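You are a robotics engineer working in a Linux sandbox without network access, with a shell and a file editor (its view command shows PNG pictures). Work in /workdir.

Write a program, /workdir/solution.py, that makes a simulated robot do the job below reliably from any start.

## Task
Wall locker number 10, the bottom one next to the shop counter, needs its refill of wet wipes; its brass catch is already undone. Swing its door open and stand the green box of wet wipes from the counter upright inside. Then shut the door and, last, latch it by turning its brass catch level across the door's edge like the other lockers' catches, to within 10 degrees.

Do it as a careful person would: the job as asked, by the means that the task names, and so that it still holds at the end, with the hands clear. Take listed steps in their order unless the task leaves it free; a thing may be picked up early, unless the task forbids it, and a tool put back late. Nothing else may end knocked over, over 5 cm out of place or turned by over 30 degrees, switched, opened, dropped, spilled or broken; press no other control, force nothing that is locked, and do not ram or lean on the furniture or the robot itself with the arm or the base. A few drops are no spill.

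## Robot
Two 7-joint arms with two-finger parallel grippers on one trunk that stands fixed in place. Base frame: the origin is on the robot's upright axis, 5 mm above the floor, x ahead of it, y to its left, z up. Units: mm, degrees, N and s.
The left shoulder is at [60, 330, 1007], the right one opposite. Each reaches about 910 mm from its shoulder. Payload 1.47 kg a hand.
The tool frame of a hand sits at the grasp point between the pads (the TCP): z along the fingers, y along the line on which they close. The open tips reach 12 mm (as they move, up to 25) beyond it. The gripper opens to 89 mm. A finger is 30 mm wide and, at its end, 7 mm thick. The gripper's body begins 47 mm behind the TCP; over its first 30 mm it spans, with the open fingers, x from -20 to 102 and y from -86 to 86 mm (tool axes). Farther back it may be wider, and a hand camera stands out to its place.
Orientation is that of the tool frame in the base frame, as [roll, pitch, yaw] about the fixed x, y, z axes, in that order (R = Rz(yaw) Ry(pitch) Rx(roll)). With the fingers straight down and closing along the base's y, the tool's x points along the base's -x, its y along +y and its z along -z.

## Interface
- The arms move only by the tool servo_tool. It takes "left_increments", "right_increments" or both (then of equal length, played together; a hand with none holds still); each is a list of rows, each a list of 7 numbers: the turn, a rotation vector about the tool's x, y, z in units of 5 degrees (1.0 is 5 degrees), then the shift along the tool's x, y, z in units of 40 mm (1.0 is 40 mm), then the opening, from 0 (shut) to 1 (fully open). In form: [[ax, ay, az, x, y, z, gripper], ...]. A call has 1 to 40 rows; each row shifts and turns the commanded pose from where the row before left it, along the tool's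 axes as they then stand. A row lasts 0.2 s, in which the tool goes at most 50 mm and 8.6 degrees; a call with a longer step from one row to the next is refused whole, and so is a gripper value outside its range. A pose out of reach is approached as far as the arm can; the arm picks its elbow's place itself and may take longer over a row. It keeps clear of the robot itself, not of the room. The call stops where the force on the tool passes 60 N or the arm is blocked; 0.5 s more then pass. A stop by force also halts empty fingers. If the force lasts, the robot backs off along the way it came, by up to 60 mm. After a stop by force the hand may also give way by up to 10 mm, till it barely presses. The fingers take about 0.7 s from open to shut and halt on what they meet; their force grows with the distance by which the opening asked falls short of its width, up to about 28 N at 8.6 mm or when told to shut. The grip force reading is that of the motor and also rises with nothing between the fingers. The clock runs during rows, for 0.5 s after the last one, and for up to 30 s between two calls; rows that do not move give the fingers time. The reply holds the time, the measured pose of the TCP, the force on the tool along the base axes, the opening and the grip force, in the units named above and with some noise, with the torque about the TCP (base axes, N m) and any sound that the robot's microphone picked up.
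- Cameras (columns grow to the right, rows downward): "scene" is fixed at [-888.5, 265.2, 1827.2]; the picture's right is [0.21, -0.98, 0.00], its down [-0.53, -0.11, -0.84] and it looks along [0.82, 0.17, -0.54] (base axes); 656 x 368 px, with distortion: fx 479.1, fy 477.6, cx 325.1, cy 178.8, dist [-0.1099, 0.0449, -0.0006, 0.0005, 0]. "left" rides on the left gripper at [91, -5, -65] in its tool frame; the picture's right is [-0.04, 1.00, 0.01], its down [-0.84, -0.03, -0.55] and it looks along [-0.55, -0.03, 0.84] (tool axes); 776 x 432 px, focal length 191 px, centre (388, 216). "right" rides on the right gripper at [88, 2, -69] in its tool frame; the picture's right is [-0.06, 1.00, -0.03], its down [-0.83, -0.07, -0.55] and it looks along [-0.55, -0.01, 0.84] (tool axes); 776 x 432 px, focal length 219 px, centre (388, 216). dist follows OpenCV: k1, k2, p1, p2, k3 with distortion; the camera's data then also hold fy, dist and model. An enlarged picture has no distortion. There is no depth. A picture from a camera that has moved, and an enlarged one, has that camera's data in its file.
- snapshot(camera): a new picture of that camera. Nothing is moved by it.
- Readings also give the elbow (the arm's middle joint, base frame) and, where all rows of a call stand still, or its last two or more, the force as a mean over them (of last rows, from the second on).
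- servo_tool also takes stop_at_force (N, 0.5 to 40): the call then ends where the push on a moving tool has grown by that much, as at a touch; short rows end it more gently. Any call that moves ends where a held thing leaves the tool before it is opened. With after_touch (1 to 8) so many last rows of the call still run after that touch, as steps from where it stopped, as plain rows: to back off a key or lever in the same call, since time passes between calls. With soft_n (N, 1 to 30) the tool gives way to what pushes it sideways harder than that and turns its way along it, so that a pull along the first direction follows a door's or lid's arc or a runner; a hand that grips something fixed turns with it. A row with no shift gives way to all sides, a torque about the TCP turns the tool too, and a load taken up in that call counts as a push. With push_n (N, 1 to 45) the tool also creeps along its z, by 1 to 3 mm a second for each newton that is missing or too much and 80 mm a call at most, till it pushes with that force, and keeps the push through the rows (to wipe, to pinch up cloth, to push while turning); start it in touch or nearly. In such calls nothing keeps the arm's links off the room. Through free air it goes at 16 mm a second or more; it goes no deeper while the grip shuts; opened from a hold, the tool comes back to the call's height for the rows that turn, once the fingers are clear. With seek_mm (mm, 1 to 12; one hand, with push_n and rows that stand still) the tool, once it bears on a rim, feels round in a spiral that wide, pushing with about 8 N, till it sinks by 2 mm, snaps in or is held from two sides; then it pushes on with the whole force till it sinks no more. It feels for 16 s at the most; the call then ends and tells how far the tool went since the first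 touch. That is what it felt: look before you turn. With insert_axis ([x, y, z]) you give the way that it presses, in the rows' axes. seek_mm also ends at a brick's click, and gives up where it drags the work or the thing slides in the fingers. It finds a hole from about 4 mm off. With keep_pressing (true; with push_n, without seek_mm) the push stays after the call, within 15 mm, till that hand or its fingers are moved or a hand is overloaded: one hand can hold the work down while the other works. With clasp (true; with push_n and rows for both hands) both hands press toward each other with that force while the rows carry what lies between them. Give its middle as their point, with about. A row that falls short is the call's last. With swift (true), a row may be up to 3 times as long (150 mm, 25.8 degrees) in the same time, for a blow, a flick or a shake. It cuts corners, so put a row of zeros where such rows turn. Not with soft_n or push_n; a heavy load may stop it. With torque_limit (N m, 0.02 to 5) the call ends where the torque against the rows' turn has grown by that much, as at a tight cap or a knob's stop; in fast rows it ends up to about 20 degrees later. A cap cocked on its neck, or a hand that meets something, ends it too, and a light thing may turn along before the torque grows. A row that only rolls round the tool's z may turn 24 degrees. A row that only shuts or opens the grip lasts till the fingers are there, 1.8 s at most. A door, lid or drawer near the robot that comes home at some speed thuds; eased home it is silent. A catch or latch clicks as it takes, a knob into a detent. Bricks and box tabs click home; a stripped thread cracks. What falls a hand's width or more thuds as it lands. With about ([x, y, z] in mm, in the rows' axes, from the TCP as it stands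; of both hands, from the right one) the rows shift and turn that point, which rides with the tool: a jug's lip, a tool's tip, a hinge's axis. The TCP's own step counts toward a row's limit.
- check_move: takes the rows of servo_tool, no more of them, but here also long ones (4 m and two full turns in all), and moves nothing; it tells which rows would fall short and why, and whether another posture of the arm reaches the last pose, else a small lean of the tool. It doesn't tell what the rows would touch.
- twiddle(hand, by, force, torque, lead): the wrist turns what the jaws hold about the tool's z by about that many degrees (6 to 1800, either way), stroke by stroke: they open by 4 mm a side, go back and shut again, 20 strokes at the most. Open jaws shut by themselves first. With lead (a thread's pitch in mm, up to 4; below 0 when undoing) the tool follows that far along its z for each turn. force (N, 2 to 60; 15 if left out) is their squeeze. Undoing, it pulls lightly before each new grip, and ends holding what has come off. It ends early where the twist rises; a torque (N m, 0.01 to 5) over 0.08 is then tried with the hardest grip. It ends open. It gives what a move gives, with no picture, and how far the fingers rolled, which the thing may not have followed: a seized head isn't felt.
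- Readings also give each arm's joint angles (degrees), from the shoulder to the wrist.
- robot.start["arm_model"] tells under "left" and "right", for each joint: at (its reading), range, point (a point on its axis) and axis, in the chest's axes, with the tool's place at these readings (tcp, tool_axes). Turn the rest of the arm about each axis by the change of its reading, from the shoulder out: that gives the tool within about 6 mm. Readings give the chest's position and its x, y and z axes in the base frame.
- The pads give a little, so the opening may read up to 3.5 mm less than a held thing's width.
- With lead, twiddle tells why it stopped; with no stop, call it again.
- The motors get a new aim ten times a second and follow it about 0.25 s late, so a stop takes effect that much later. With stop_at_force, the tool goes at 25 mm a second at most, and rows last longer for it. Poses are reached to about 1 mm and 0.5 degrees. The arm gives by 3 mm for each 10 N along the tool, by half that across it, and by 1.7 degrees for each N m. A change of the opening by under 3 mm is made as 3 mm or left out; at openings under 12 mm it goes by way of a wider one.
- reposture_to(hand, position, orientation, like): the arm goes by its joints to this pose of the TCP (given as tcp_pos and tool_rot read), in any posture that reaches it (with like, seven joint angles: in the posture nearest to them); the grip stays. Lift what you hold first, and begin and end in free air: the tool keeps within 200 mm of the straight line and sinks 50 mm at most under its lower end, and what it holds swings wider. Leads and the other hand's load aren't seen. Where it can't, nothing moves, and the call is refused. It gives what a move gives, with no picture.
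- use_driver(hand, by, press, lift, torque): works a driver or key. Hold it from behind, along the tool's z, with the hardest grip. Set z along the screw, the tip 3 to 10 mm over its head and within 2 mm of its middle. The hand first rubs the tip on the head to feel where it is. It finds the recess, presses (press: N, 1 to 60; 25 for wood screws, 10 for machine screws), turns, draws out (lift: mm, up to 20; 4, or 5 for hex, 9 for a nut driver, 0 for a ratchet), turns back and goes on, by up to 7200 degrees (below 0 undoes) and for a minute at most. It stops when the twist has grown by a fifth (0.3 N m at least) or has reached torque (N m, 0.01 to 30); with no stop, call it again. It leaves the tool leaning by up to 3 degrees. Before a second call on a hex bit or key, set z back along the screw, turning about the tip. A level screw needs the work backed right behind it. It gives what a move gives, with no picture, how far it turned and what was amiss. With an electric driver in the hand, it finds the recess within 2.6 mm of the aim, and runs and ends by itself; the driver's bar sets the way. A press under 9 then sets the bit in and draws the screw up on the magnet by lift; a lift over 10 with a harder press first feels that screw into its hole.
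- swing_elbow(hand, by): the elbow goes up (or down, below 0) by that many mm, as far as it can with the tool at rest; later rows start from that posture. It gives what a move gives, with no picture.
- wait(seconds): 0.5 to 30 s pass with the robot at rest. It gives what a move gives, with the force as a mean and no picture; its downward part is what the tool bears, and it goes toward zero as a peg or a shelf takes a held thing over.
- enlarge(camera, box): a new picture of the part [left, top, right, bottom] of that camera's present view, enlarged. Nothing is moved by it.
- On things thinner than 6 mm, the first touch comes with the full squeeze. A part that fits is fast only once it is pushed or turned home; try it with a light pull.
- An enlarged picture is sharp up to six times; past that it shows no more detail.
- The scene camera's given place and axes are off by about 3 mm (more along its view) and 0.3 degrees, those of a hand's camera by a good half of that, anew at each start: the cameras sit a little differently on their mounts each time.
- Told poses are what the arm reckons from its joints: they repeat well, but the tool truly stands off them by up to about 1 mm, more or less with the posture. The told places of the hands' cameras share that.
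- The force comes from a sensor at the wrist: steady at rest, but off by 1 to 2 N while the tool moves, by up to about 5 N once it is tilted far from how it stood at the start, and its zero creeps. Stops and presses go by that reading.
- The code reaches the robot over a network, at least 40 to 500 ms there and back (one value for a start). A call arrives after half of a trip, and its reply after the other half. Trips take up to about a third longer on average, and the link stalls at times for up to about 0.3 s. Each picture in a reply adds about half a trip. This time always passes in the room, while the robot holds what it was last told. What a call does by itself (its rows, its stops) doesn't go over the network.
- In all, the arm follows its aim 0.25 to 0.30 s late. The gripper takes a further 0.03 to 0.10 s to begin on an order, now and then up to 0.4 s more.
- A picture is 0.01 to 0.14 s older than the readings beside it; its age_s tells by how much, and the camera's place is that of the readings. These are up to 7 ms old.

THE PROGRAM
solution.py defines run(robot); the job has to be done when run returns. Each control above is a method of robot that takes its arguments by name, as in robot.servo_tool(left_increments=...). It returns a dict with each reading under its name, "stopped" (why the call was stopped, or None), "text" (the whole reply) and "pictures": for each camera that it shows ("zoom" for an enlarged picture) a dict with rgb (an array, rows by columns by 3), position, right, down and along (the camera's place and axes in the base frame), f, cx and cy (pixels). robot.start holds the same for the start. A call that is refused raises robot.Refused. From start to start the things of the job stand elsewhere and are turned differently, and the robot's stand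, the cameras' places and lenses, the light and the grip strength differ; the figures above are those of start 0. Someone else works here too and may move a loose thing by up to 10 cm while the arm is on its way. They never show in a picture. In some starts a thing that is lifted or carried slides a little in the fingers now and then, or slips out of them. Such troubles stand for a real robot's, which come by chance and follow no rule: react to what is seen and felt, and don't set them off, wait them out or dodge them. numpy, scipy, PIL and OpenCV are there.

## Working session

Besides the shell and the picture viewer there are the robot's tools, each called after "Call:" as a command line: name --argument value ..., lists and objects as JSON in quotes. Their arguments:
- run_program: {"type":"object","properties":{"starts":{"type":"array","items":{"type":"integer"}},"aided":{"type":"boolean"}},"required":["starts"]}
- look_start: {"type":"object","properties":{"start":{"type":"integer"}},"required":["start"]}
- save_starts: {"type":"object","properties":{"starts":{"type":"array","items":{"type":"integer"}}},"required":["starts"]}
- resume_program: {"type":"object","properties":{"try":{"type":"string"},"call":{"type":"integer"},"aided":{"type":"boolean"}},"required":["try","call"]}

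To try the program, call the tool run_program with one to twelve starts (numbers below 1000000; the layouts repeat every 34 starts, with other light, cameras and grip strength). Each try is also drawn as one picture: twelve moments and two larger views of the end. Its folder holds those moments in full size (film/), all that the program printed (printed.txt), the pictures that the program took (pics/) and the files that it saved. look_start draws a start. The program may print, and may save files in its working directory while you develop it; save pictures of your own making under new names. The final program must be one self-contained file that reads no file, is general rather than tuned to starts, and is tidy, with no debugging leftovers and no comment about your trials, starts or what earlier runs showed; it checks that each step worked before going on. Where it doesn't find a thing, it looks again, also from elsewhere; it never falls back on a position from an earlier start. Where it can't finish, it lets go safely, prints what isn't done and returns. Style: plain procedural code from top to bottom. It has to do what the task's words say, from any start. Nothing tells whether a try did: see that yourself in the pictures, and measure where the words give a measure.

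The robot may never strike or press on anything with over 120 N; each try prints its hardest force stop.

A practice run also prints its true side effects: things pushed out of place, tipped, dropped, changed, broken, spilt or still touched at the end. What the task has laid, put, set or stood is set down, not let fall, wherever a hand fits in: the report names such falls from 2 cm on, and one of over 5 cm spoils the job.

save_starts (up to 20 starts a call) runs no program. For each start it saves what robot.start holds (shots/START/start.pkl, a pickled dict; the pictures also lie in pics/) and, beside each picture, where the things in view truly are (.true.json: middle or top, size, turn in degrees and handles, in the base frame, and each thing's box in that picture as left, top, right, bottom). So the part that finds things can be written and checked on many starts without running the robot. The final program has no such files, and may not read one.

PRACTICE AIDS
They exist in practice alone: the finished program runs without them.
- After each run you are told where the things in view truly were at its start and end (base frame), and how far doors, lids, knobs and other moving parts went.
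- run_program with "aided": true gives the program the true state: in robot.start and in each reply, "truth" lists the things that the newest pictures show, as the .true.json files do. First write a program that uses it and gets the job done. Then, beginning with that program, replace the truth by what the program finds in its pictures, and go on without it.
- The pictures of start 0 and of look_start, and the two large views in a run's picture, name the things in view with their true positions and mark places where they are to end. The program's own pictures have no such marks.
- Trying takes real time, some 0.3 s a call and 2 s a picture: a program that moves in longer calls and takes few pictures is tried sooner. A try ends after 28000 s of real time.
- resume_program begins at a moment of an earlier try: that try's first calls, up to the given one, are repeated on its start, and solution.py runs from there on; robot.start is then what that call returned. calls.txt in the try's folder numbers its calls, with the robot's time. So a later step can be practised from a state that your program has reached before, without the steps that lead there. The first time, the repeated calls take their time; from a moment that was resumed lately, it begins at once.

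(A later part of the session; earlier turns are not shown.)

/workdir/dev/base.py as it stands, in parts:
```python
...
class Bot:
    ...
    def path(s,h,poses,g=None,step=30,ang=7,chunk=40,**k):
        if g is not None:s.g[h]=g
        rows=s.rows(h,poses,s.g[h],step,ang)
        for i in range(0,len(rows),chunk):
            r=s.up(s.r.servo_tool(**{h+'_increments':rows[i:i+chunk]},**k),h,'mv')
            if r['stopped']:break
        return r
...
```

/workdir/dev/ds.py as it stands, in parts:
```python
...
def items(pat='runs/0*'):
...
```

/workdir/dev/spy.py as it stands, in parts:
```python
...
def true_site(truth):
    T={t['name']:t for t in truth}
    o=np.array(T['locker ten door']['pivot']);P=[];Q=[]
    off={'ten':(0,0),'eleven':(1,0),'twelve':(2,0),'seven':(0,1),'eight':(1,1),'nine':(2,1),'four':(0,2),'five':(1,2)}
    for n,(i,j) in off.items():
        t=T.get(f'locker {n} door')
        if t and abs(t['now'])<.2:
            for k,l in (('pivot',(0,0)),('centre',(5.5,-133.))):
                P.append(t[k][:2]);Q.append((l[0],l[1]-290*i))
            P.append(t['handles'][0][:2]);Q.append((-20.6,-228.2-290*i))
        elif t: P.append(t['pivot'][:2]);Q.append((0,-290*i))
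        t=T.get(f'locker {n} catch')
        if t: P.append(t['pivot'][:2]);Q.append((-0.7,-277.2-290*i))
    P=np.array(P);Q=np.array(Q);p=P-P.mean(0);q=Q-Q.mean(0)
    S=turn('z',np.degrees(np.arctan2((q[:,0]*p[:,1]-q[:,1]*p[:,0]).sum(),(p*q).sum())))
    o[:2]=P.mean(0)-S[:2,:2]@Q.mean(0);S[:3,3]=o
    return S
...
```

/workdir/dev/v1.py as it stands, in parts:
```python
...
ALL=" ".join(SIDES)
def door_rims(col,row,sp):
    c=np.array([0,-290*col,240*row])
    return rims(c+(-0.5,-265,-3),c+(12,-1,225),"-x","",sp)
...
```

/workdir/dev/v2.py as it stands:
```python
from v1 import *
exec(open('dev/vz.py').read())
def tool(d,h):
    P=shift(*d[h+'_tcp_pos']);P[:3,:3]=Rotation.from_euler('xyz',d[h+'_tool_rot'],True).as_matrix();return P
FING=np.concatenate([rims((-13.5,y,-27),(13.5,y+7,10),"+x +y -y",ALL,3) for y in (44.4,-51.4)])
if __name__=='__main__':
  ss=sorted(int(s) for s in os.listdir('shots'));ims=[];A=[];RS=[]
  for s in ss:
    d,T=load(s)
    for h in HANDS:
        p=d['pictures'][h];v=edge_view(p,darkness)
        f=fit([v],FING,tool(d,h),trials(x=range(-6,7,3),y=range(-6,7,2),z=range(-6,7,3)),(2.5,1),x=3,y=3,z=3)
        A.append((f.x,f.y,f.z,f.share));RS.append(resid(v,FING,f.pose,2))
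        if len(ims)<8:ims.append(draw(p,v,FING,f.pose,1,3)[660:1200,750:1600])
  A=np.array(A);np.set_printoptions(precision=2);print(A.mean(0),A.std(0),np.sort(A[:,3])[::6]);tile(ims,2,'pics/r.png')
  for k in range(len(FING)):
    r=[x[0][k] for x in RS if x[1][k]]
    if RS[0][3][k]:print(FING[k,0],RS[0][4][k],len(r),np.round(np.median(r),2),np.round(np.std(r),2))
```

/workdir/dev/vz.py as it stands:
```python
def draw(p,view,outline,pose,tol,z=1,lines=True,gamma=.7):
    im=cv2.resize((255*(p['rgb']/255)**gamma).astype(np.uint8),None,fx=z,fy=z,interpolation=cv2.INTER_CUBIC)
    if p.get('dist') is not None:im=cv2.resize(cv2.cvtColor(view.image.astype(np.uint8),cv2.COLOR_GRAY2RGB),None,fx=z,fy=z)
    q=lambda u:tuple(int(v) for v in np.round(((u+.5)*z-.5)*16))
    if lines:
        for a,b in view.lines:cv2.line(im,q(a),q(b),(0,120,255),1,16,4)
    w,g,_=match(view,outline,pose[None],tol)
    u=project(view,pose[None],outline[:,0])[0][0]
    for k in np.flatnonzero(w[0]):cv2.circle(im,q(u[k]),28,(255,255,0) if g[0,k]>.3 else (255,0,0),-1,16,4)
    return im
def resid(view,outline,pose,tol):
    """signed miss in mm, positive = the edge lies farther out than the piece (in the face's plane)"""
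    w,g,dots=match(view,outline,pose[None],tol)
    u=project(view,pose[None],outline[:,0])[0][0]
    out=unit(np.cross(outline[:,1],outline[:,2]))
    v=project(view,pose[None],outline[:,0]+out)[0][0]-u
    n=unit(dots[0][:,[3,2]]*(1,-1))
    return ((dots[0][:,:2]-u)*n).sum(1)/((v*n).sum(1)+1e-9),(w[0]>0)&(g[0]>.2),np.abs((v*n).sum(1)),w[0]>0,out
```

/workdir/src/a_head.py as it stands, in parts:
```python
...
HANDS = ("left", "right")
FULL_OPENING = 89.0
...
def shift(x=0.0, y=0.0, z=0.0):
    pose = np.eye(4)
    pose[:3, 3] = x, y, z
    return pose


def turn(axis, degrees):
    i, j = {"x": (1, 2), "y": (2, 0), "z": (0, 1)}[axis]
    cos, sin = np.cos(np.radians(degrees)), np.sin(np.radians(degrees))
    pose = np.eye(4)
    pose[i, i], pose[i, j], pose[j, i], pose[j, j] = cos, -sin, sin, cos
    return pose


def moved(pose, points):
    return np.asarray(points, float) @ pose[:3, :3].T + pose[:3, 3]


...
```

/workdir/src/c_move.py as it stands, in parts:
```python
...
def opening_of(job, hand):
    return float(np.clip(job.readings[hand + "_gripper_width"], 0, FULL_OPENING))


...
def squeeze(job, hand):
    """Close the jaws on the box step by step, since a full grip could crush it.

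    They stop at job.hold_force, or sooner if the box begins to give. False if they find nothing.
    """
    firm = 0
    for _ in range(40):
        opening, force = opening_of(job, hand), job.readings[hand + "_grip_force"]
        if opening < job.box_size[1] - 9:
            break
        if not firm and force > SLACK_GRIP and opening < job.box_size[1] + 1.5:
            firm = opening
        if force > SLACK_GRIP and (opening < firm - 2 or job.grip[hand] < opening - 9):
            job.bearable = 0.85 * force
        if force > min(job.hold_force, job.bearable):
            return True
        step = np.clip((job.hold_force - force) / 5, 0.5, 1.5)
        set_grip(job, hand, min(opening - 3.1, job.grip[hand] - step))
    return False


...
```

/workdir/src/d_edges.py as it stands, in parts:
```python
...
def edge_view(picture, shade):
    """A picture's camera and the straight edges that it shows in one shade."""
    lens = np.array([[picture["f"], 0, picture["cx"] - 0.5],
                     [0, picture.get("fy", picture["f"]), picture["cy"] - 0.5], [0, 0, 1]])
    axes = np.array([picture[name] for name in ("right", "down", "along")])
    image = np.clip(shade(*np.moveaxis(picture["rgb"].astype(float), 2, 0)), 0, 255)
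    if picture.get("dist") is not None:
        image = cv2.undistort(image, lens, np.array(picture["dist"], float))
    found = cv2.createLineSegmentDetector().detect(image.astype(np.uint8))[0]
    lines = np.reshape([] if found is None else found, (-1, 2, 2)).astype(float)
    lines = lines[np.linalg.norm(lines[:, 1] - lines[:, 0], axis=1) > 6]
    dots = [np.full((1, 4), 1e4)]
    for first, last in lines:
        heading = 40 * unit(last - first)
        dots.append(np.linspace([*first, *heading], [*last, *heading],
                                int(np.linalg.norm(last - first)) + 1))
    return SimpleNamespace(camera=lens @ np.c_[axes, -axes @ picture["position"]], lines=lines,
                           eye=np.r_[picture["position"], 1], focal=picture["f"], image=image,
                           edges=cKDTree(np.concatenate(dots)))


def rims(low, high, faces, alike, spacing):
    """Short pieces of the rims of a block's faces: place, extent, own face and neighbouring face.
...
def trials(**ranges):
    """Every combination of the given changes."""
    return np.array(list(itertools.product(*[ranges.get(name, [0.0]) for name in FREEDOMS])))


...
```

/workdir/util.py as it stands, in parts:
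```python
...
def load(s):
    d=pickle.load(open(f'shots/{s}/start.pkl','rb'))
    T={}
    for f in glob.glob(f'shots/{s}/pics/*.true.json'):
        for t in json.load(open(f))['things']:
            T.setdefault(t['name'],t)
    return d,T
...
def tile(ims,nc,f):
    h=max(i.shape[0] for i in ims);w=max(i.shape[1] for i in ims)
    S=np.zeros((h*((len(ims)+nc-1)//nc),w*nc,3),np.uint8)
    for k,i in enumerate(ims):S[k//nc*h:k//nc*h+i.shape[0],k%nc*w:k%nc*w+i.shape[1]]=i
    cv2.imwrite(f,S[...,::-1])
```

```bash
cd /workdir && cat > dev/v4.py <<'EOF'
from v2 import *
np.set_printoptions(precision=2)
DO=np.concatenate([door_rims(c,r,12) for c in range(2) for r in range(2)])
FING=np.concatenate([rims((-14.6,a,-27),(14.4,b,10.8),"+x +y -y",ALL,3) for a,b in ((44.4,52.8),(-52.8,-44.4))])
RS=[];last=None;OF=[]
for name,S,h,p,d in items():
    if h not in HANDS:continue
    t=tr(d,'ten door');e=moved(np.linalg.inv(S),d[h+'_tcp_pos'])
    if not t or abs(t['now'])>.3 or np.linalg.norm(e-(-80,-250,100))>130:continue
    run=name.split('/')[0]
    if (run,h)!=last:
        last=(run,h);d0=pickle.load(open(f'runs/{run}/c000.pkl','rb')) if os.path.exists(f'runs/{run}/c000.pkl') else None
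        if d0:
            f=fit([edge_view(d0['pictures'][h],darkness)],FING,tool(d0,h),trials(x=range(-4,5,2),y=range(-4,5,2),z=range(-4,5,2)),(2,1),x=2,y=2,z=2)
            print(run,h,'FINGERS',np.array([f.x,f.y,f.z]),'%.2f'%f.share)
    v=edge_view(p,paleness);T=tool(d,h)
    f=fit([v],DO,T,trials(x=range(-4,5,4),y=range(-4,5,4),z=range(-4,5,4)),(4,1.5),np.linalg.inv(T)@S,x=3,y=3,z=3,roll=.3,pitch=.3,yaw=.3)
    print('   ',name,np.array([f.x,f.y,f.z]),np.array([f.roll,f.pitch,f.yaw]),'%.2f'%f.share);RS.append(resid(v,DO,f.pose,3))
    OF.append(moved(np.linalg.inv(S)@f.pose,(0,-250,100))-(0,-250,100))
print(np.mean(OF,0),np.std(OF,0))
out=RS[0][4];key=[(tuple(o.round()),round(abs(o)@q)) for o,q in zip(out,DO[:,0])]
for k in sorted(set(key)):
    sel=np.array([q==k for q in key]);r=np.concatenate([x[0][x[1]&sel&(x[2]>.6)] for x in RS]);n=sum((x[3]&sel&(x[2]>.6)).sum() for x in RS)
    if len(r):print(np.array(k[0]),k[1],len(r),n,np.median(r).round(2),r.std().round(2))
EOF
python dev/v4.py
```

```text
006_start4 left FINGERS [ 1.49 -0.64  0.56] 0.52
    006_start4/c012l [ 2.92 -0.07  0.72] [-0.04 -0.05 -0.01] 0.75
    006_start4/c015l [2.88 0.01 0.85] [-0.07 -0.01 -0.04] 0.71
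    006_start4/c078l [ 0.73 -1.31  1.8 ] [-0.   -0.05 -0.04] 0.63
    006_start4/c082l [ 4.43 -2.31  4.55] [-0.08 -1.83 -0.09] 0.63
    006_start4/c092l [2.18 0.2  1.46] [-0.15 -0.04 -0.04] 0.69
011_start3 left FINGERS [ 0.54  2.61 -1.02] 0.59
    011_start3/c043l [-0.27  5.59  0.1 ] [-0.43 -0.08  0.44] 0.55
    011_start3/c105l [-0.26  5.56  0.18] [-0.45 -0.12  0.43] 0.54
    011_start3/c112l [ 2.52 -0.31  0.15] [ 0.16 -0.48  0.56] 0.67
    011_start3/c118l [ 2.96  2.94 -0.61] [-0.27  0.34  0.53] 0.66
015_start5 left FINGERS [ 1.92 -0.82  0.11] 0.67
    015_start5/c033l [ 3.71 -0.78  0.11] [ 0.01  0.17 -0.01] 0.80
    015_start5/c080l [ 3.84 -0.73  0.23] [ 0.    0.15 -0.05] 0.78
    015_start5/c085l [ 1.25 -1.67  1.82] [-0.06  0.13 -0.12] 0.63
    015_start5/c091l [ 3.08 -0.55  1.47] [-0.11  0.19 -0.13] 0.70
    015_start5/c094l [ 1.05 -2.12  1.69] [ 0.03  0.19 -0.15] 0.65
    015_start5/c100l [ 3.06 -0.42  1.4 ] [-0.13  0.19 -0.13] 0.68
    015_start5/c103l [ 0.92 -1.93  2.  ] [-0.05  0.13 -0.13] 0.63
    015_start5/c109l [ 2.92 -0.54  1.41] [-0.11  0.18 -0.12] 0.70
    015_start5/c112l [ 1.09 -2.48  2.27] [-0.07  0.03 -0.08] 0.62
    015_start5/c118l [ 3.01 -0.33  1.52] [-0.12  0.17 -0.13] 0.70
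    015_start5/c121l [ 1.36 -1.89  1.97] [-0.03  0.16 -0.19] 0.62
    015_start5/c127l [ 3.08 -0.35  1.55] [-0.13  0.19 -0.13] 0.69
    015_start5/c130l [ 1.04 -1.96  1.66] [ 0.02  0.19 -0.19] 0.63
    015_start5/c136l [ 2.81 -0.49  1.61] [-0.12  0.18 -0.13] 0.71
    015_start5/c139l [ 1.11 -1.83  2.17] [-0.08  0.14 -0.13] 0.63
    015_start5/c145l [ 3.18 -0.14  1.35] [-0.14  0.2  -0.13] 0.69
    015_start5/c148l [ 1.15 -2.07  2.04] [-0.07  0.15 -0.18] 0.63
    015_start5/c154l [ 3.2  -0.26  1.05] [-0.14  0.19 -0.15] 0.70
    015_start5/c157l [ 1.24 -1.84  1.81] [-0.05  0.14 -0.19] 0.63
    015_start5/c163l [ 3.13 -0.06  1.44] [-0.15  0.2  -0.15] 0.70
    015_start5/c166l [ 1.31 -2.1   2.04] [-0.06  0.19 -0.14] 0.64
    015_start5/c172l [ 3.09 -0.05  1.14] [-0.11  0.19 -0.13] 0.69
    015_start5/c175l [ 0.99 -1.88  1.73] [ 0.04  0.24 -0.21] 0.62
    015_start5/c181l [ 2.45 -0.15  1.34] [-0.16  0.18 -0.15] 0.69
    015_start5/c184l [ 1.16 -1.81  1.97] [-0.06  0.18 -0.22] 0.63
    015_start5/c190l [ 2.99 -0.55  1.33] [-0.12  0.2  -0.15] 0.69
    015_start5/c193l [ 1.45 -1.98  1.94] [-0.07  0.17 -0.16] 0.64
    015_start5/c199l [ 2.96 -0.03  1.18] [-0.17  0.21 -0.13] 0.69
    015_start5/c202l [ 1.07 -1.94  1.84] [-0.02  0.19 -0.16] 0.63
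    015_start5/c208l [ 3.03 -0.08  1.38] [-0.16  0.17 -0.11] 0.70
    015_start5/c211l [ 1.49 -2.29  1.96] [-0.01  0.2  -0.19] 0.64
    015_start5/c217l [ 2.88 -0.53  1.38] [-0.13  0.2  -0.14] 0.69
    015_start5/c220l [ 1.29 -1.98  1.92] [-0.05  0.15 -0.19] 0.64
    015_start5/c226l [ 2.98 -0.44  1.38] [-0.15  0.18 -0.13] 0.69
    015_start5/c229l [ 0.97 -2.22  1.98] [-0.07  0.14 -0.16] 0.64
    015_start5/c235l [ 2.92 -0.17  1.2 ] [-0.17  0.17 -0.13] 0.70
    015_start5/c238l [ 1.27 -2.13  1.79] [-0.06  0.14 -0.2 ] 0.64
    015_start5/c244l [ 3.2  -0.16  1.46] [-0.15  0.19 -0.15] 0.69
    015_start5/c247l [ 0.94 -1.58  1.93] [-0.07  0.14 -0.2 ] 0.63
    015_start5/c253l [ 3.18 -0.28  1.18] [-0.1   0.2  -0.16] 0.68
    015_start5/c256l [ 1.23 -2.28  2.1 ] [-0.04  0.15 -0.16] 0.63
    015_start5/c262l [ 2.62 -0.25  1.44] [-0.2   0.19 -0.12] 0.69
015_start8 right FINGERS [-0.68 -0.72 -1.06] 0.48
    015_start8/c061r [ 0.06 -0.61  0.09] [ 0.08 -0.09 -0.09] 0.72
    015_start8/c127r [ 0.03 -0.72 -0.06] [ 0.05 -0.08 -0.1 ] 0.71
    015_start8/c135r [-0.85 -0.07  0.79] [-0.04  0.06 -0.15] 0.67
    015_start8/c141r [-1.92 -0.47  0.54] [-0.16  0.09 -0.1 ] 0.69
018_start0 left FINGERS [ 0.95  2.72 -0.22] 0.62
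    018_start0/c078l [-0.48  3.44  1.2 ] [ 0.18 -0.12 -0.13] 0.70
018_start10 right FINGERS [-4.93  4.25  3.98] 0.38
    018_start10/c051r [-0.18  3.65  3.73] [-0.13  0.14 -0.11] 0.72
    018_start10/c123r [-0.27  3.98  3.58] [-0.11  0.14 -0.12] 0.72
    018_start10/c142r [-2.93  1.94  2.67] [-0.24 -0.48 -0.01] 0.64
    018_start10/c150r [-2.33  0.42  2.42] [-0.13 -0.36 -0.09] 0.70
    018_start10/c162r [0.14 3.96 2.13] [-0.26 -0.01  0.05] 0.68
    018_start10/c175r [-1.85  3.17  1.71] [-0.35 -0.16  0.12] 0.70
018_start12 left FINGERS [ 0.79 -0.17 -0.72] 0.54
    018_start12/c113l [ 1.64 -0.4   0.04] [ 0.19 -0.14  0.02] 0.77
    018_start12/c153l [ 1.06 -0.64  0.2 ] [ 0.19 -0.16 -0.04] 0.77
    018_start12/c158l [-1.26 -0.34  1.13] [ 0.01 -0.07 -0.07] 0.64
    018_start12/c169l [ 0.   -0.03  0.24] [ 0.12 -0.13 -0.13] 0.67
018_start6 right FINGERS [ 1.4   1.04 -2.54] 0.56
    018_start6/c069r [ 0.05  1.95 -1.73] [0.04 0.15 0.34] 0.67
    018_start6/c152r [ 3.36  0.36 -1.98] [0.06 0.09 0.22] 0.73
    018_start6/c166r [ 1.81  1.64 -0.8 ] [ 0.13 -0.01  0.23] 0.68
    018_start6/c177r [ 0.81  1.07 -1.84] [0.14 0.15 0.16] 0.59
018_start9 left FINGERS [-2.44 -0.02  2.12] 0.63
    018_start9/c049l [-1.11  0.04  2.15] [ 0.08 -0.01  0.18] 0.77
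    018_start9/c096l [-0.78 -0.07  2.22] [ 0.12 -0.03  0.19] 0.76
    018_start9/c101l [-3.59 -1.52  4.12] [ 0.05 -0.18  0.12] 0.64
    018_start9/c112l [-2.1  -0.34  3.27] [ 0.04 -0.09  0.22] 0.71
[1.4  2.04 0.01] [1.02 1.69 1.41]
[ 0. -1.  0.] -555 479 537 -0.05 0.28
[ 0. -1.  0.] -265 1752 1843 -0.18 0.2
[ 0.  0. -1.] -3 1198 1297 0.04 0.25
[ 0.  0. -1.] 237 1791 1990 0.06 0.7
[0. 0. 1.] 225 1389 2155 0.64 0.64
[0. 0. 1.] 465 226 227 -0.03 0.13
[-0.  1.  0.] -291 1656 1849 -0.29 0.32
[-0.  1.  0.] -1 502 556 -0.09 0.93
```

```bash
cd /workdir && cat > dev/v3.py <<'EOF'
from v2 import *
ss=sorted(int(s) for s in os.listdir('shots'));D=[]
for s in ss:
    d,T=load(s)
    for h in HANDS:D.append((d['pictures'][h],edge_view(d['pictures'][h],darkness),tool(d,h)))
np.set_printoptions(precision=2)
FING=np.concatenate([rims((-14.6,a,-27),(14.4,b,10.8),"+x +y -y",ALL,4) for a,b in ((44.4,52.8),(-52.8,-44.4))])
A=[];RS=[];F=[]
for p,v,t in D:
    f=fit([v],FING,t,trials(x=range(-4,5,2),y=range(-4,5,2),z=range(-4,5,2)),(3,2.5),x=2,y=2,z=2)
    A.append((f.x,f.y,f.z,f.share));RS.append(resid(v,FING,f.pose,4));F.append(f)
A=np.array(A);print(A.mean(0),A.std(0));print(np.corrcoef(A[:,:3].T))
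for k in range(len(FING)):
    r=[x[0][k] for x in RS if x[1][k]]
    if RS[0][3][k]:print(FING[k,0],RS[0][4][k],len(r),np.round(np.median(r),2),np.round(np.std(r),2))
tile([draw(D[i][0],D[i][1],FING,F[i].pose,1,3)[660:1200,700:1650] for i in np.argsort(A[:,3])[[0,1,2,50]]],2,'pics/r.png')
EOF
python dev/v3.py
```

```text
[-0.09  0.2   0.19  0.69] [1.77 1.44 2.1  0.08]
[[ 1.    0.12 -0.62]
 [ 0.12  1.    0.2 ]
 [-0.62  0.2   1.  ]]
[ 14.4   52.8  -25.11] [0. 1. 0.] 86 0.39 0.36
[ 14.4   52.8  -21.33] [0. 1. 0.] 86 0.37 0.44
[ 14.4   52.8  -17.55] [0. 1. 0.] 90 0.38 0.51
[ 14.4   52.8  -13.77] [0. 1. 0.] 91 0.31 0.35
[14.4  52.8  -9.99] [0. 1. 0.] 92 0.25 0.31
[14.4  52.8  -6.21] [0. 1. 0.] 92 -0.1 0.49
[14.4  52.8  -2.43] [0. 1. 0.] 96 -0.78 0.4
[14.4  52.8   1.35] [0. 1. 0.] 97 -0.84 0.4
[14.4  52.8   5.13] [0. 1. 0.] 95 -0.88 0.47
[14.4  52.8   8.91] [0. 1. 0.] 77 -0.85 0.53
[14.4 51.4 10.8] [-0.  0.  1.] 83 0.13 0.3
[14.4 48.6 10.8] [-0.  0.  1.] 83 0.12 0.27
[14.4 45.8 10.8] [-0.  0.  1.] 80 0.07 0.42
[-14.6   44.4    8.91] [-1.  0.  0.] 80 -0.09 1.25
[-14.6   44.4    5.13] [-1.  0.  0.] 90 -0.02 1.11
[-14.6   44.4    1.35] [-1.  0.  0.] 89 0.03 0.99
[-14.6   44.4   -2.43] [-1.  0.  0.] 85 0.05 0.54
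[-14.6   44.4   -6.21] [-1.  0.  0.] 78 0.05 0.52
[-14.6   44.4   -9.99] [-1.  0.  0.] 75 0.08 0.44
[-14.6   44.4  -13.77] [-1.  0.  0.] 70 0.11 0.45
[-14.6   44.4  -17.55] [-1.  0.  0.] 61 0.17 0.57
[-14.6   44.4  -21.33] [-1.  0.  0.] 50 0.17 1.05
[-14.6   44.4  -25.11] [-1.  0.  0.] 46 0.21 1.36
[12.59 44.4  10.8 ] [ 0. -0.  1.] 84 0.0 0.46
[ 8.96 44.4  10.8 ] [ 0. -0.  1.] 92 0.0 0.4
[ 5.34 44.4  10.8 ] [ 0. -0.  1.] 94 -0.01 0.45
[ 1.71 44.4  10.8 ] [ 0. -0.  1.] 98 -0.03 0.42
[-1.91 44.4  10.8 ] [ 0. -0.  1.] 94 -0.05 0.39
[-5.54 44.4  10.8 ] [ 0. -0.  1.] 91 -0.08 0.44
[-9.16 44.4  10.8 ] [ 0. -0.  1.] 85 -0.13 0.41
[-12.79  44.4   10.8 ] [ 0. -0.  1.] 72 -0.18 0.44
[ 14.4  -52.8    8.91] [ 0. -1.  0.] 98 -0.77 0.29
[ 14.4  -52.8    5.13] [ 0. -1.  0.] 100 -0.72 0.3
[ 14.4  -52.8    1.35] [ 0. -1.  0.] 101 -0.68 0.47
[ 14.4  -52.8   -2.43] [ 0. -1.  0.] 100 -0.67 0.32
[ 14.4  -52.8   -6.21] [ 0. -1.  0.] 100 0.05 0.42
[ 14.4  -52.8   -9.99] [ 0. -1.  0.] 92 0.21 0.31
[ 14.4  -52.8  -13.77] [ 0. -1.  0.] 95 0.21 0.34
[ 14.4  -52.8  -17.55] [ 0. -1.  0.] 97 0.23 0.35
[ 14.4  -52.8  -21.33] [ 0. -1.  0.] 98 0.26 0.32
[ 14.4  -52.8  -25.11] [ 0. -1.  0.] 99 0.26 0.32
[ 14.4 -45.8  10.8] [-0.  0.  1.] 90 0.01 0.32
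[ 14.4 -48.6  10.8] [-0.  0.  1.] 91 0.11 0.26
[ 14.4 -51.4  10.8] [-0.  0.  1.] 91 0.22 0.33
[-14.6  -44.4  -25.11] [-1.  0.  0.] 91 0.01 1.55
[-14.6  -44.4  -21.33] [-1.  0.  0.] 96 -0.01 0.96
[-14.6  -44.4  -17.55] [-1.  0.  0.] 96 0.02 1.1
[-14.6  -44.4  -13.77] [-1.  0.  0.] 95 0.07 0.86
[-14.6  -44.4   -9.99] [-1.  0.  0.] 95 0.09 0.7
[-14.6  -44.4   -6.21] [-1.  0.  0.] 94 0.03 0.74
[-14.6  -44.4   -2.43] [-1.  0.  0.] 93 0.09 0.77
[-14.6  -44.4    1.35] [-1.  0.  0.] 95 0.08 0.77
[-14.6  -44.4    5.13] [-1.  0.  0.] 95 0.07 0.69
[-14.6  -44.4    8.91] [-1.  0.  0.] 85 0.07 0.73
[-12.79 -44.4   10.8 ] [0. 0. 1.] 89 -0.14 0.61
[ -9.16 -44.4   10.8 ] [0. 0. 1.] 93 -0.13 0.47
[ -5.54 -44.4   10.8 ] [0. 0. 1.] 97 -0.1 0.31
[ -1.91 -44.4   10.8 ] [0. 0. 1.] 99 -0.09 0.35
[  1.71 -44.4   10.8 ] [0. 0. 1.] 99 -0.07 0.3
[  5.34 -44.4   10.8 ] [0. 0. 1.] 100 -0.04 0.31
[  8.96 -44.4   10.8 ] [0. 0. 1.] 100 -0.01 0.34
[ 12.59 -44.4   10.8 ] [0. 0. 1.] 90 -0.01 0.38
```

View /workdir/pics/r.png

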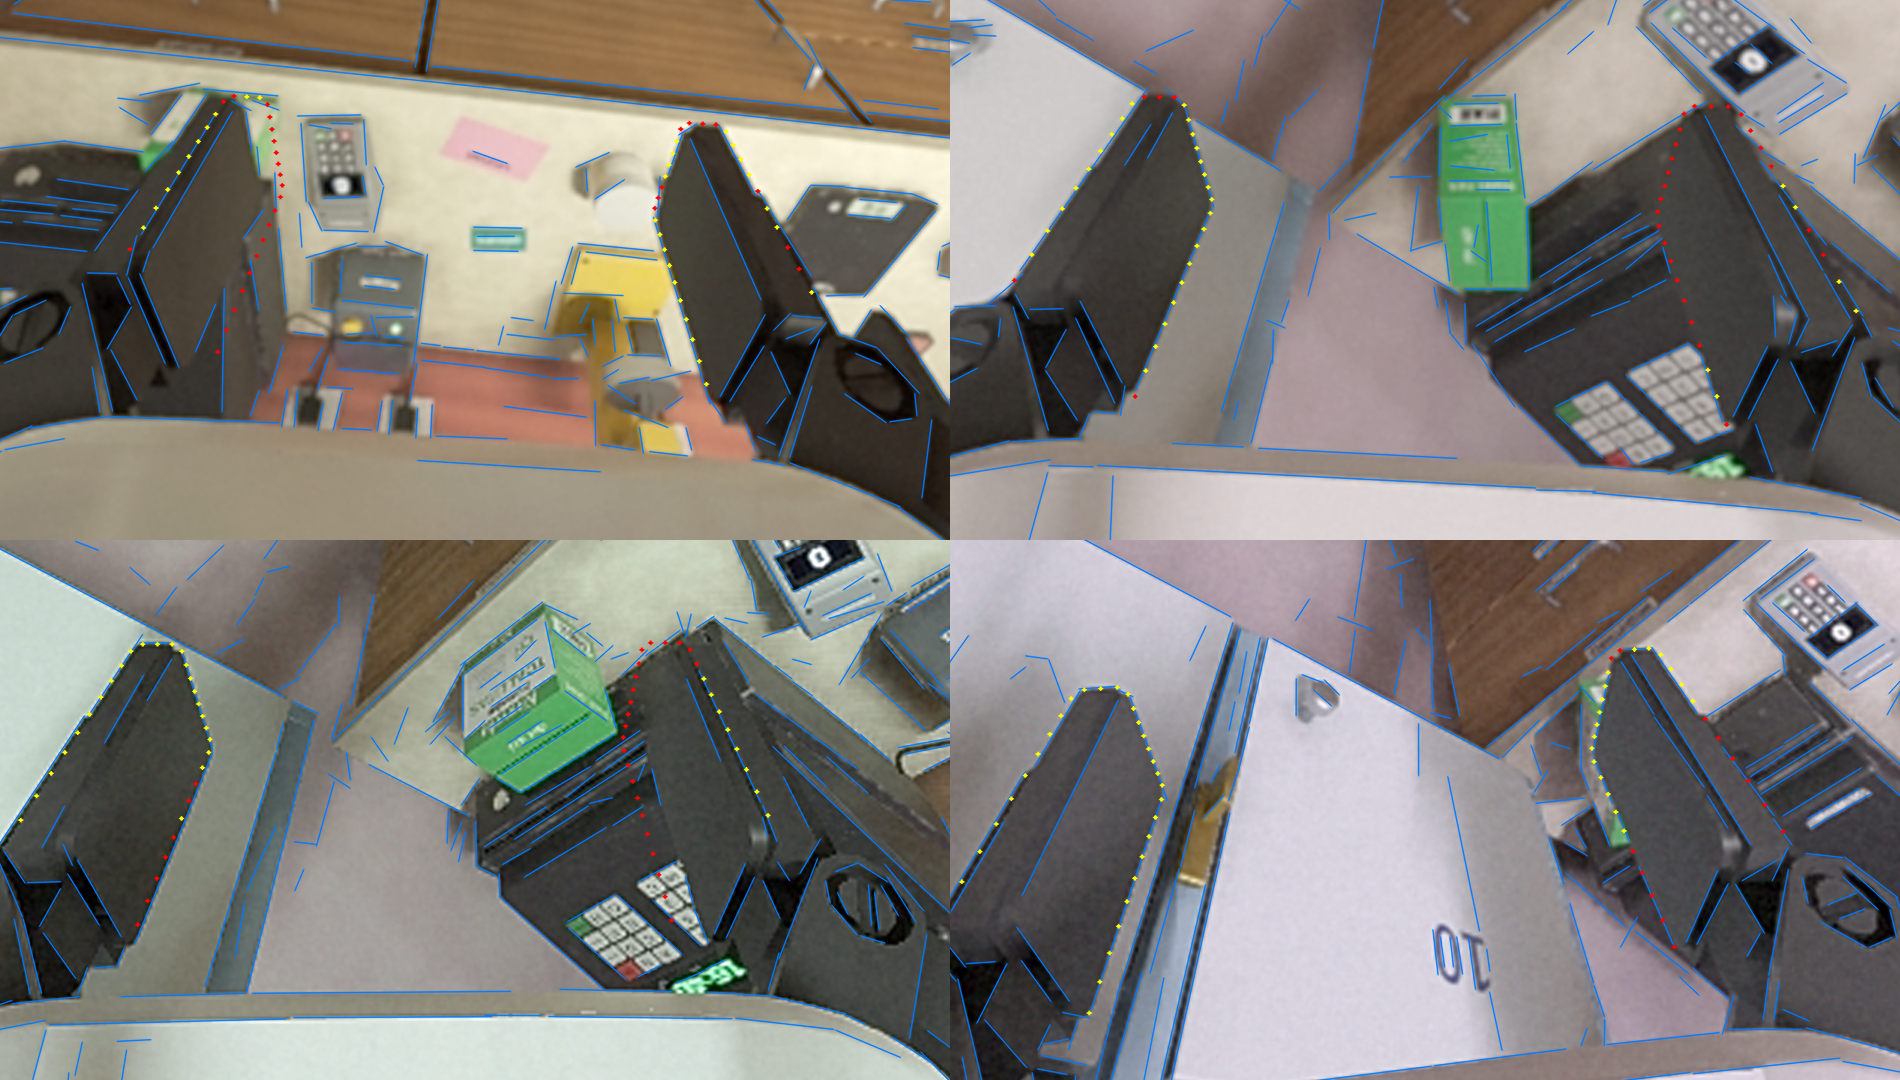

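```bash
cd /workdir && cat > dev/v5.py <<'EOF'
from v2 import *
import collections
np.set_printoptions(precision=2)
tip=lambda o:25 - 13 * (o / FULL_OPENING) ** 2.5
def fing(p,d,h):
    o=d[h+'_gripper_width'];z=tip(o)-1.3
    F=np.concatenate([rims((-14.6,y,z-37),(14.4,y+8.3,z),"+x +y -y",ALL,4) for y in (o/2,-o/2-8.3)])
    f=fit([edge_view(p,darkness)],F,tool(d,h),trials(x=(-3,0,3),y=(-3,0,3),z=(-3,0,3)),(3,2.5),x=1.5,y=1.5,z=1.5)
    return [f.x,f.y,f.z,f.share,o]
G=collections.defaultdict(list)
for name,S,h,p,d in items():
    if h not in HANDS or d[h+'_grip_force']>3:continue
    run=name.split('/')[0]
    if not G[run,h] and os.path.exists(f'runs/{run}/c000.pkl'):
        d0=pickle.load(open(f'runs/{run}/c000.pkl','rb'))
        if h in d0.get('pictures',{}):G[run,h].append(fing(d0['pictures'][h],d0,h))
    if len(G[run,h])<14:G[run,h].append(fing(p,d,h))
E=[]
for k,A in G.items():
    A=np.array(A);op=A[(A[:,4]>85)&(A[:,3]>.66)]
    if len(A)<4 or not len(op):continue
    ref=op[:,:3].mean(0);E+=[[*(a[:3]-ref),*a[3:]] for a in A];print(k,len(A),ref)
E=np.array(E)
for o in (30,50,89):
    for lo,hi in ((0,.5),(.5,.56),(.56,.62),(.62,.68),(.68,1)):
        e=E[(abs(E[:,4]-o)<3)&(E[:,3]>lo)&(E[:,3]<=hi)]
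        if len(e):print(o,lo,len(e),e[:,:3].mean(0),e[:,:3].std(0),abs(e[:,:3]).max(0))
EOF
python dev/v5.py
```

```text
('006_start4', 'left') 8 [ 1.48 -0.8   0.47]
('007_start13', 'left') 6 [ 1.43  0.13 -2.09]
('011_start3', 'left') 12 [ 0.36  2.49 -1.27]
('011_start4', 'left') 5 [ 2.07 -0.25  0.22]
('011_start8', 'right') 13 [-1.   -0.49 -0.92]
('012_start3', 'left') 5 [ 0.43  2.72 -1.13]
('013_start0', 'left') 4 [ 0.99  2.73 -0.18]
('013_start11', 'left') 5 [-0.2   0.57  0.62]
('013_start42', 'right') 4 [-1.89  2.3  -0.89]
('013_start5', 'right') 6 [ 1.   -0.75 -1.61]
('013_start8', 'right') 6 [-1.4  -0.06 -0.65]
('015_start0', 'right') 7 [-1.52 -0.44  3.76]
('015_start12', 'left') 14 [ 0.94 -0.52 -0.31]
('015_start5', 'right') 4 [ 1.42 -1.51 -1.32]
('015_start5', 'left') 14 [ 2.02 -0.83  0.12]
('015_start8', 'right') 12 [-0.87 -0.67 -1.37]
('015_start9', 'right') 5 [-1.2  -0.86  2.24]
('018_start0', 'left') 11 [ 1.11  2.63 -0.34]
('018_start12', 'left') 9 [ 0.75 -0.25 -0.62]
('018_start12', 'right') 4 [2.01 0.26 0.61]
('018_start6', 'right') 12 [ 1.5   1.05 -2.54]
('018_start9', 'right') 4 [-1.32 -0.65  2.29]
('018_start9', 'left') 7 [-2.6   0.    2.17]
30 0 3 [ 6.25 -0.04 -6.36] [0.43 0.43 0.3 ] [6.66 0.61 6.68]
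30 0.5 2 [ 2.33 -0.42 -2.  ] [3.79 0.15 3.6 ] [6.12 0.56 5.61]
30 0.56 1 [-1.02  0.89  1.48] [0. 0. 0.] [1.02 0.89 1.48]
50 0 16 [ 3.04 -0.25 -1.91] [3.14 1.08 3.44] [7.37 2.96 8.42]
50 0.5 3 [ 1.79  0.11 -0.86] [0.85 0.52 0.58] [2.39 0.63 1.38]
50 0.56 5 [ 1.04  0.01 -0.16] [1.56 0.41 1.47] [2.98 0.73 2.48]
50 0.62 3 [ 1.88 -0.08 -0.62] [0.96 0.48 0.42] [2.63 0.58 1.21]
89 0 23 [-2.34  1.11  2.35] [2.49 1.74 2.38] [6.91 3.5  5.24]
89 0.5 9 [-2.35 -0.17  2.56] [2.25 1.68 2.44] [4.48 2.94 5.76]
89 0.56 21 [-0.09 -0.4   0.28] [1.72 0.95 1.58] [4.78 3.07 4.92]
89 0.62 18 [ 0.08 -0.09  0.  ] [0.48 0.32 0.53] [1.38 0.73 1.11]
89 0.68 52 [0.   0.01 0.01] [0.3  0.29 0.32] [0.77 0.9  1.11]
```

```bash
cd /workdir && cat > dev/v6.py <<'EOF'
from v2 import *
import collections
np.set_printoptions(precision=2)
F=np.concatenate([rims((-14.6,y,-26.3),(14.4,y+8.3,10.8),"+x +y -y",ALL,4) for y in (44.4,-52.7)])
def fing(p,d,h):
    f=fit([edge_view(p,darkness)],F,tool(d,h),trials(x=(-3,0,3),y=(-3,0,3),z=(-3,0,3)),(3,2.5),x=1.5,y=1.5,z=1.5)
    return [f.x,f.y,f.z,f.share]
G=collections.defaultdict(list)
for name,S,h,p,d in items():
    if h not in HANDS:continue
    run=name.split('/')[0];st=run.split('start')[1]
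    if not G[st,h] and os.path.exists(f'shots/{st}'):
        d0=load(st)[0];G[st,h].append(fing(d0['pictures'][h],d0,h))
    if d[h+'_gripper_width']>88 and len(G[st,h])<12:G[st,h].append(fing(p,d,h))
C={}
for k,A in G.items():
    A=np.array(A).reshape(-1,4);A=A[A[:,3]>.64]
    if len(A):C[k]=A[:,:3].mean(0)
pickle.dump(C,open('dev/calib.pkl','wb'));print(len(C),len(G))
EOF
python dev/v6.py; cat > dev/v4.py <<'EOF'
from v2 import *
import collections
np.set_printoptions(precision=2)
C=pickle.load(open('dev/calib.pkl','rb'))
DO=np.concatenate([door_rims(c,r,12) for c in range(2) for r in range(2)])
RS=[];OF=[];N=collections.Counter()
for name,S,h,p,d in items():
    st=name.split('/')[0].split('start')[1]
    if (st,h) not in C:continue
    t=tr(d,'ten door');e=moved(np.linalg.inv(S),d[h+'_tcp_pos'])
    if not t or abs(t['now'])>.3 or np.linalg.norm(e-(-80,-250,100))>130:continue
    N[st]+=1
    if N[st]>4:continue
    T=tool(d,h);p=dict(p,position=p['position']-T[:3,:3]@C[st,h]);v=edge_view(p,paleness);c=shift(0,-250,100)
    f=fit([v],DO,S@c,trials(x=range(-4,5,4),y=range(-4,5,4),z=range(-4,5,4)),(4,1.5),np.linalg.inv(c),x=3,y=3,z=3,roll=.2,pitch=.2,yaw=.2)
    print('   ',name,np.array([f.x,f.y,f.z]),np.array([f.roll,f.pitch,f.yaw]),'%.2f'%f.share);RS.append(resid(v,DO,f.pose,3))
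    OF.append([f.x,f.y,f.z,f.roll,f.pitch,f.yaw])
print(np.median(OF,0),np.std(OF,0))
out=RS[0][4];key=[(tuple(o.round()),round(abs(o)@q)) for o,q in zip(out,DO[:,0])]
for k in sorted(set(key)):
    sel=np.array([q==k for q in key]);r=np.concatenate([x[0][x[1]&sel&(x[2]>.6)] for x in RS]);n=sum((x[3]&sel&(x[2]>.6)).sum() for x in RS)
    if len(r):print(np.array(k[0]),k[1],len(r),n,np.percentile(r,[10,25,50,75,90]))
EOF
python dev/v4.py
```

```text
19 21
    006_start4/c012l [0.87 0.8  0.6 ] [-0.02 -0.03 -0.05] 0.75
    006_start4/c015l [0.98 0.84 0.68] [-0.05 -0.04 -0.02] 0.71
    006_start4/c078l [ 1.57  0.69 -1.13] [-0.04  0.05 -0.  ] 0.63
    006_start4/c082l [1.72 0.6  0.77] [-0.13  0.7   0.01] 0.64
    011_start3/c043l [ 1.84  3.44 -0.13] [ 0.58 -0.07  0.2 ] 0.55
    011_start3/c105l [ 1.89  3.36 -0.14] [ 0.58 -0.11  0.22] 0.54
    011_start3/c112l [1.35 3.16 1.54] [0.56 0.43 0.15] 0.67
    011_start3/c118l [0.91 3.28 1.32] [ 0.53 -0.26  0.32] 0.65
    015_start5/c033l [0.88 1.82 0.03] [-0.    0.01  0.16] 0.80
    015_start5/c080l [1.02 1.87 0.1 ] [-0.04  0.03  0.14] 0.78
    015_start5/c085l [ 1.82  0.68 -0.62] [-0.12 -0.13 -0.06] 0.63
    015_start5/c091l [1.34 1.3  0.4 ] [-0.13 -0.11  0.18] 0.70
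    015_start8/c061r [ 1.34  0.41 -0.25] [-0.05  0.11 -0.09] 0.72
    015_start8/c127r [ 1.2   0.49 -0.29] [-0.07  0.09 -0.08] 0.71
    015_start8/c135r [ 1.63  0.42 -0.29] [-0.15  0.06  0.04] 0.67
    015_start8/c141r [ 1.39  0.79 -0.32] [-0.1   0.15 -0.09] 0.69
    018_start0/c078l [ 2.28  0.68 -0.22] [-0.22 -0.11  0.04] 0.70
    018_start12/c113l [ 0.66  0.15 -0.22] [ 0.09  0.15 -0.14] 0.76
    018_start12/c153l [ 0.58 -0.41 -0.42] [ 0.04  0.18 -0.16] 0.77
    018_start12/c158l [ 1.5  -0.21 -2.34] [-0.07  0.06  0.03] 0.64
    018_start12/c169l [ 0.58 -1.21  0.26] [-0.13  0.11 -0.13] 0.67
    018_start6/c069r [ 0.93  0.46 -0.9 ] [ 0.29 -0.17 -0.14] 0.67
    018_start6/c152r [ 1.28  1.5  -0.83] [ 0.22 -0.03  0.09] 0.73
    018_start6/c166r [ 1.54  0.55 -0.93] [ 0.13 -0.01 -0.21] 0.68
    018_start6/c177r [0.86 0.19 0.28] [ 0.11 -0.18 -0.14] 0.59
    018_start9/c049l [ 0.65  1.42 -0.11] [ 0.18 -0.    0.01] 0.77
    018_start9/c096l [ 0.85  1.31 -0.32] [ 0.21  0.03 -0.03] 0.76
    018_start9/c101l [ 1.86  1.67 -1.23] [0.12 0.17 0.05] 0.64
    018_start9/c112l [ 1.16  0.47 -0.31] [ 0.22  0.03 -0.08] 0.71
[ 1.28  0.69 -0.22 -0.    0.03 -0.  ] [0.44 1.11 0.76 0.23 0.18 0.13]
[ 0. -1.  0.] -555 159 189 [-0.41 -0.3  -0.13 -0.04  0.03]
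[ 0. -1.  0.] -265 468 518 [-0.52 -0.35 -0.17 -0.05  0.02]
[ 0.  0. -1.] -3 583 622 [-0.09 -0.02  0.06  0.18  0.39]
[ 0.  0. -1.] 237 491 622 [-0.03  0.02  0.44  0.81  1.17]
[0. 0. 1.] 225 488 698 [0.22 0.45 0.64 1.11 1.66]
[0. 0. 1.] 465 80 81 [-0.11 -0.05  0.01  0.09  0.24]
[-0.  1.  0.] -291 461 523 [-0.77 -0.36 -0.19 -0.08  0.02]
[-0.  1.  0.] -1 178 196 [-0.58 -0.25 -0.13 -0.03  1.09]
```

```bash
cd /workdir && cat > dev/v7.py <<'EOF'
from v2 import *
import collections
C=pickle.load(open('dev/calib.pkl','rb'))
BOX=np.concatenate([rims((-.5,-.5,.33),(.5,.5,.5),"+z +y -y","+x -x +y -y +z",.09),rims((-.5,-.5,-.5),(.5,.5,-.38),"-z +y -y","+x -x +y -y -z",.09),rims((-.5,-.5,-.5),(.5,.5,.5),"+x -x","+z -z",.09)])
if __name__=='__main__':
  ims=[];A=[]
  for name,S,h,p,d in items():
    st=name.split('/')[0].split('start')[1];B=tr(d,'wipes')
    if (st,h) not in C or not B or B['tilt']>3:continue
    T=tool(d,h);p=dict(p,position=p['position']-T[:3,:3]@C[st,h]);P=shift(*B['centre'])@turn('z',B['yaw'])
    dist=np.linalg.norm(P[:3,3]-T[:3,3])
    if dist>220:continue
    v=edge_view(p,greenness);t0=time.time()
    f=fit([v],BOX,P,trials(x=range(-105,106,14),y=range(-105,106,14),yaw=(-12,-4,4,12)),(12,1.5),np.diag([*B['size'],1]),x=50,y=50,z=2,yaw=10,length=.7,thickness=.7)
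    a=[f.x,f.y,f.z,f.yaw,f.length,f.thickness,f.share];A.append(a)
    ims.append((f.share,name,np.array(a[:6]),dist,B['tilt'],draw(p,v,BOX,f.pose,1.5)))
  A=np.array(A);print(len(A),A.mean(0),A.std(0),abs(A).max(0),time.time()-t0);print(np.sort(A[:,6]*100)[::5])
  ims.sort(key=lambda x:x[0])
  for i in ims[:9]+[i for i in ims if abs(i[2][:4]).max()>3.5]:print('%.2f'%i[0],*i[1:5])
  tile([i[-1][:,130:650] for i in ims[:9]],3,'pics/r.png')
EOF
python dev/v7.py
```

```text
163 [-1.3  0.9 -1.7 -0.1  0.2 -0.6  0.6] [12.6  4.7  1.9  1.5  1.4  1.4  0.2] [107.8  35.6   7.5  12.4   6.1   7.2   0.9] 0.21207666397094727
[ 0.  35.  45.7 46.  46.5 46.9 47.2 47.6 48.3 48.7 49.1 50.2 51.8 53.6 59.3 62.4 66.4 69.6 70.5 71.4 72.3 73.6 73.9 76.4 77.  79.1 80.  81.3 82.2 84.3 85.1 85.7 86.8]
0.00 011_start3/c105l [0. 0. 0. 0. 0. 0.] 210.12836552926402 0
0.00 015_start5/c080l [0. 0. 0. 0. 0. 0.] 180.17372172434023 0
0.00 018_start12/c153l [0. 0. 0. 0. 0. 0.] 182.38590954347325 0
0.07 018_start6/c152r [52.2 -9.6 -0.2 -9.6  0.  -0. ] 194.8677500254981 0
0.27 018_start9/c096l [-107.8   35.6    0.    -3.5    0.    -0. ] 181.78520291816935 0
0.35 015_start8/c127r [-89.    8.6   1.1  -0.1   0.1  -0.1] 180.65220729346214 0
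0.39 018_start0/c027l [42.3 21.7  7.5  1.7 -0.4  1.2] 54.20820971033819 2
0.41 018_start6/c100r [-3.8  3.2 -1.1 -3.3  1.3 -1.4] 90.26588502861969 2
0.42 018_start6/c098r [-5.2  2.8 -1.7 -3.1  1.1 -1.2] 148.7697885997019 2
0.07 018_start6/c152r [52.2 -9.6 -0.2 -9.6  0.  -0. ] 194.8677500254981 0
0.27 018_start9/c096l [-107.8   35.6    0.    -3.5    0.    -0. ] 181.78520291816935 0
0.35 015_start8/c127r [-89.    8.6   1.1  -0.1   0.1  -0.1] 180.65220729346214 0
0.39 018_start0/c027l [42.3 21.7  7.5  1.7 -0.4  1.2] 54.20820971033819 2
0.41 018_start6/c100r [-3.8  3.2 -1.1 -3.3  1.3 -1.4] 90.26588502861969 2
0.42 018_start6/c098r [-5.2  2.8 -1.7 -3.1  1.1 -1.2] 148.7697885997019 2
0.46 015_start12/c070l [-9.3 -2.1 -4.6 -0.5 -2.1  1.1] 103.07245024738664 0
0.46 015_start12/c127l [-9.7 -1.8 -4.9 -0.1 -2.   0.9] 102.86714733091414 0
0.46 015_start12/c155l [-8.8 -1.5 -4.7 -0.4 -1.7  0.6] 102.28831800357261 0
0.46 015_start12/c028l [-9.7 -1.5 -4.6 -0.4 -2.2  1.2] 102.00142155872142 0
0.46 015_start12/c021l [-9.3 -1.8 -4.6  0.4 -2.3  1.2] 102.67370646859891 0
0.46 015_start12/c019l [-3.4 -1.8 -4.1  0.4  0.3 -1.4] 163.91000579586353 0
0.46 015_start12/c112l [-10.2  -1.4  -4.6   0.2  -2.1   1.1] 102.01205811079394 0
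0.47 015_start12/c063l [-9.1 -1.7 -4.5  0.3 -2.2  1.1] 102.40458974089002 0
0.47 015_start12/c089l [-3.1 -1.5 -3.5  0.3  0.2 -1.2] 164.5146194111635 0
0.47 015_start12/c162l [-9.4 -2.2 -4.8 -0.5 -1.8  0.7] 102.29907135453384 0
0.47 015_start12/c096l [-2.7 -1.5 -3.5  0.2  0.3 -1.3] 163.6636489877944 0
0.48 011_start8/c024r [ 0.8 11.9 -2.4 -0.7 -0.5 -0. ] 108.62090038293732 0
0.48 015_start12/c035l [-8.6 -1.6 -4.5  0.1 -2.2  1.2] 102.42314191626815 0
0.48 015_start12/c125l [-2.6 -1.3 -3.7  0.2  0.5 -1.6] 163.62716767089742 0
0.48 011_start8/c031r [ 0.6 12.1 -1.2 -0.  -0.4 -0. ] 204.03651633960044 0
0.49 011_start8/c040r [ 0.8 11.9 -1.4 -0.2 -0.5 -0. ] 204.33105490845003 0
0.49 011_start8/c022r [ 0.2 11.4 -1.6  0.1 -0.5 -0. ] 206.57918578598378 0
0.49 011_start8/c058r [ 0.9 11.7 -1.5 -0.5 -0.5 -0. ] 203.83243117816167 0
0.50 015_start12/c056l [-9.6 -1.9 -4.4  0.  -2.1  1.1] 102.24504877987981 0
0.50 011_start8/c049r [-0.  11.5 -1.6  0.1 -0.6 -0. ] 204.36765888956106 0
0.50 011_start8/c060r [ 0.5 11.9 -1.5 -0.5 -0.3 -0. ] 104.53492239438457 0
0.51 011_start8/c033r [ 0.5 12.6 -1.6  0.1 -0.4 -0. ] 104.78630635727163 0
0.51 011_start8/c051r [ 0.4 11.6 -1.4  0.3 -0.3 -0. ] 105.13767165007974 0
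0.51 013_start0/c033l [ 3.9 -0.6 -1.  -1.4 -1.3  1.1] 61.64365336350528 2
0.52 011_start8/c042r [ 0.7 12.3 -1.3 -0.1 -0.3 -0. ] 104.39281584476979 0
0.59 018_start12/c064l [13.1  2.1  1.8 -1.7  4.5 -4.6] 53.96341353176234 3
0.61 015_start8/c007r [ 5.   3.  -0.8  2.4  0.2 -0.2] 105.6939922606768 0
0.62 015_start8/c005r [ 5.2  3.3 -1.5  2.9  0.1 -0.3] 132.9027840189964 0
0.63 007_start13/c061l [ 3.7 -3.2  1.  -2.   1.  -1. ] 115.66654658975514 0
0.66 018_start0/c042r [-5.6 -0.  -5.4 -0.6  2.3 -3.6] 91.88275137369364 2
0.66 018_start0/c040r [-6.7  0.  -5.8 -0.4  1.9 -3.4] 152.62827392065995 2
0.66 013_start11/c015l [-3.6 -0.7 -4.3  0.2 -1.5 -0. ] 199.28584997435212 0
0.70 011_start4/c004l [ 2.6 -0.1 -3.6 -0.3 -2.   0.7] 195.42290039808537 0
0.70 013_start4/c004l [ 2.8 -0.2 -3.5 -0.3 -2.   0.8] 195.86745518334592 0
0.71 011_start4/c010l [ 3.5  0.7 -4.1 -0.6 -2.2  0.8] 200.17195108206352 0
0.71 018_start6/c037l [ 4.   0.3 -2.3 -0.1  1.9 -2.3] 141.2062675662805 1
0.73 007_start13/c048l [  5.7 -13.6   0.1 -12.4   0.2  -0.2] 50.62963559023505 0
0.74 018_start6/c039l [ 4.2  0.4 -2.6  0.1  2.2 -2.6] 77.26629278022855 1
0.74 015_start8/c106r [ 8.1  0.   0.3  0.2  0.9 -0.9] 38.46946841327551 1
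0.74 007_start13/c044l [ 2.9 -2.9 -6.6 -0.6 -6.1  5.5] 48.83574510540407 0
0.74 018_start6/c128r [-5.6  1.5 -0.3 -1.   3.4 -3.6] 45.97760324331845 1
0.77 018_start12/c081r [ 5.3  1.5  1.8  0.5  0.7 -0.7] 145.56716662764305 0
0.77 011_start3/c025r [-5.6 -1.4 -1.   0.8  1.7 -1.7] 146.40683044175228 2
0.77 015_start8/c111r [ 5.8 -0.4  1.2  0.1  1.9 -2. ] 144.0428755614105 0
0.82 013_start11/c005l [-4.1 -0.9 -1.2  1.2  0.8 -1.1] 199.4818538113179 0
0.82 015_start8/c086r [ 7.7 -0.8  2.7 -0.8  2.9 -3.2] 87.61130064095613 1
0.83 015_start8/c084r [11.3 -1.6  1.5 -1.1  3.1 -3.3] 147.01377486480646 1
0.84 013_start4/c038l [-5.4  0.7 -3.8 -0.1  5.7 -7.2] 46.9702033208288 0
0.85 013_start4/c024l [-0.1  0.4 -3.8 -0.3  0.7 -1.4] 46.388037250998224 0
0.85 013_start11/c058l [ 3.6 -0.6 -2.8  0.5  2.9 -3.6] 49.56954710303494 0
0.86 018_start12/c083r [ 4.   0.6  2.3 -0.4  0.7 -0.7] 87.20716713665225 0
0.86 015_start5/c059r [-3.7 -0.1 -1.1  0.1  0.3 -0.4] 142.82391256368803 0
0.88 013_start4/c052l [-0.2  0.6 -4.9 -0.1  1.6 -2.6] 47.38839520388928 0
```

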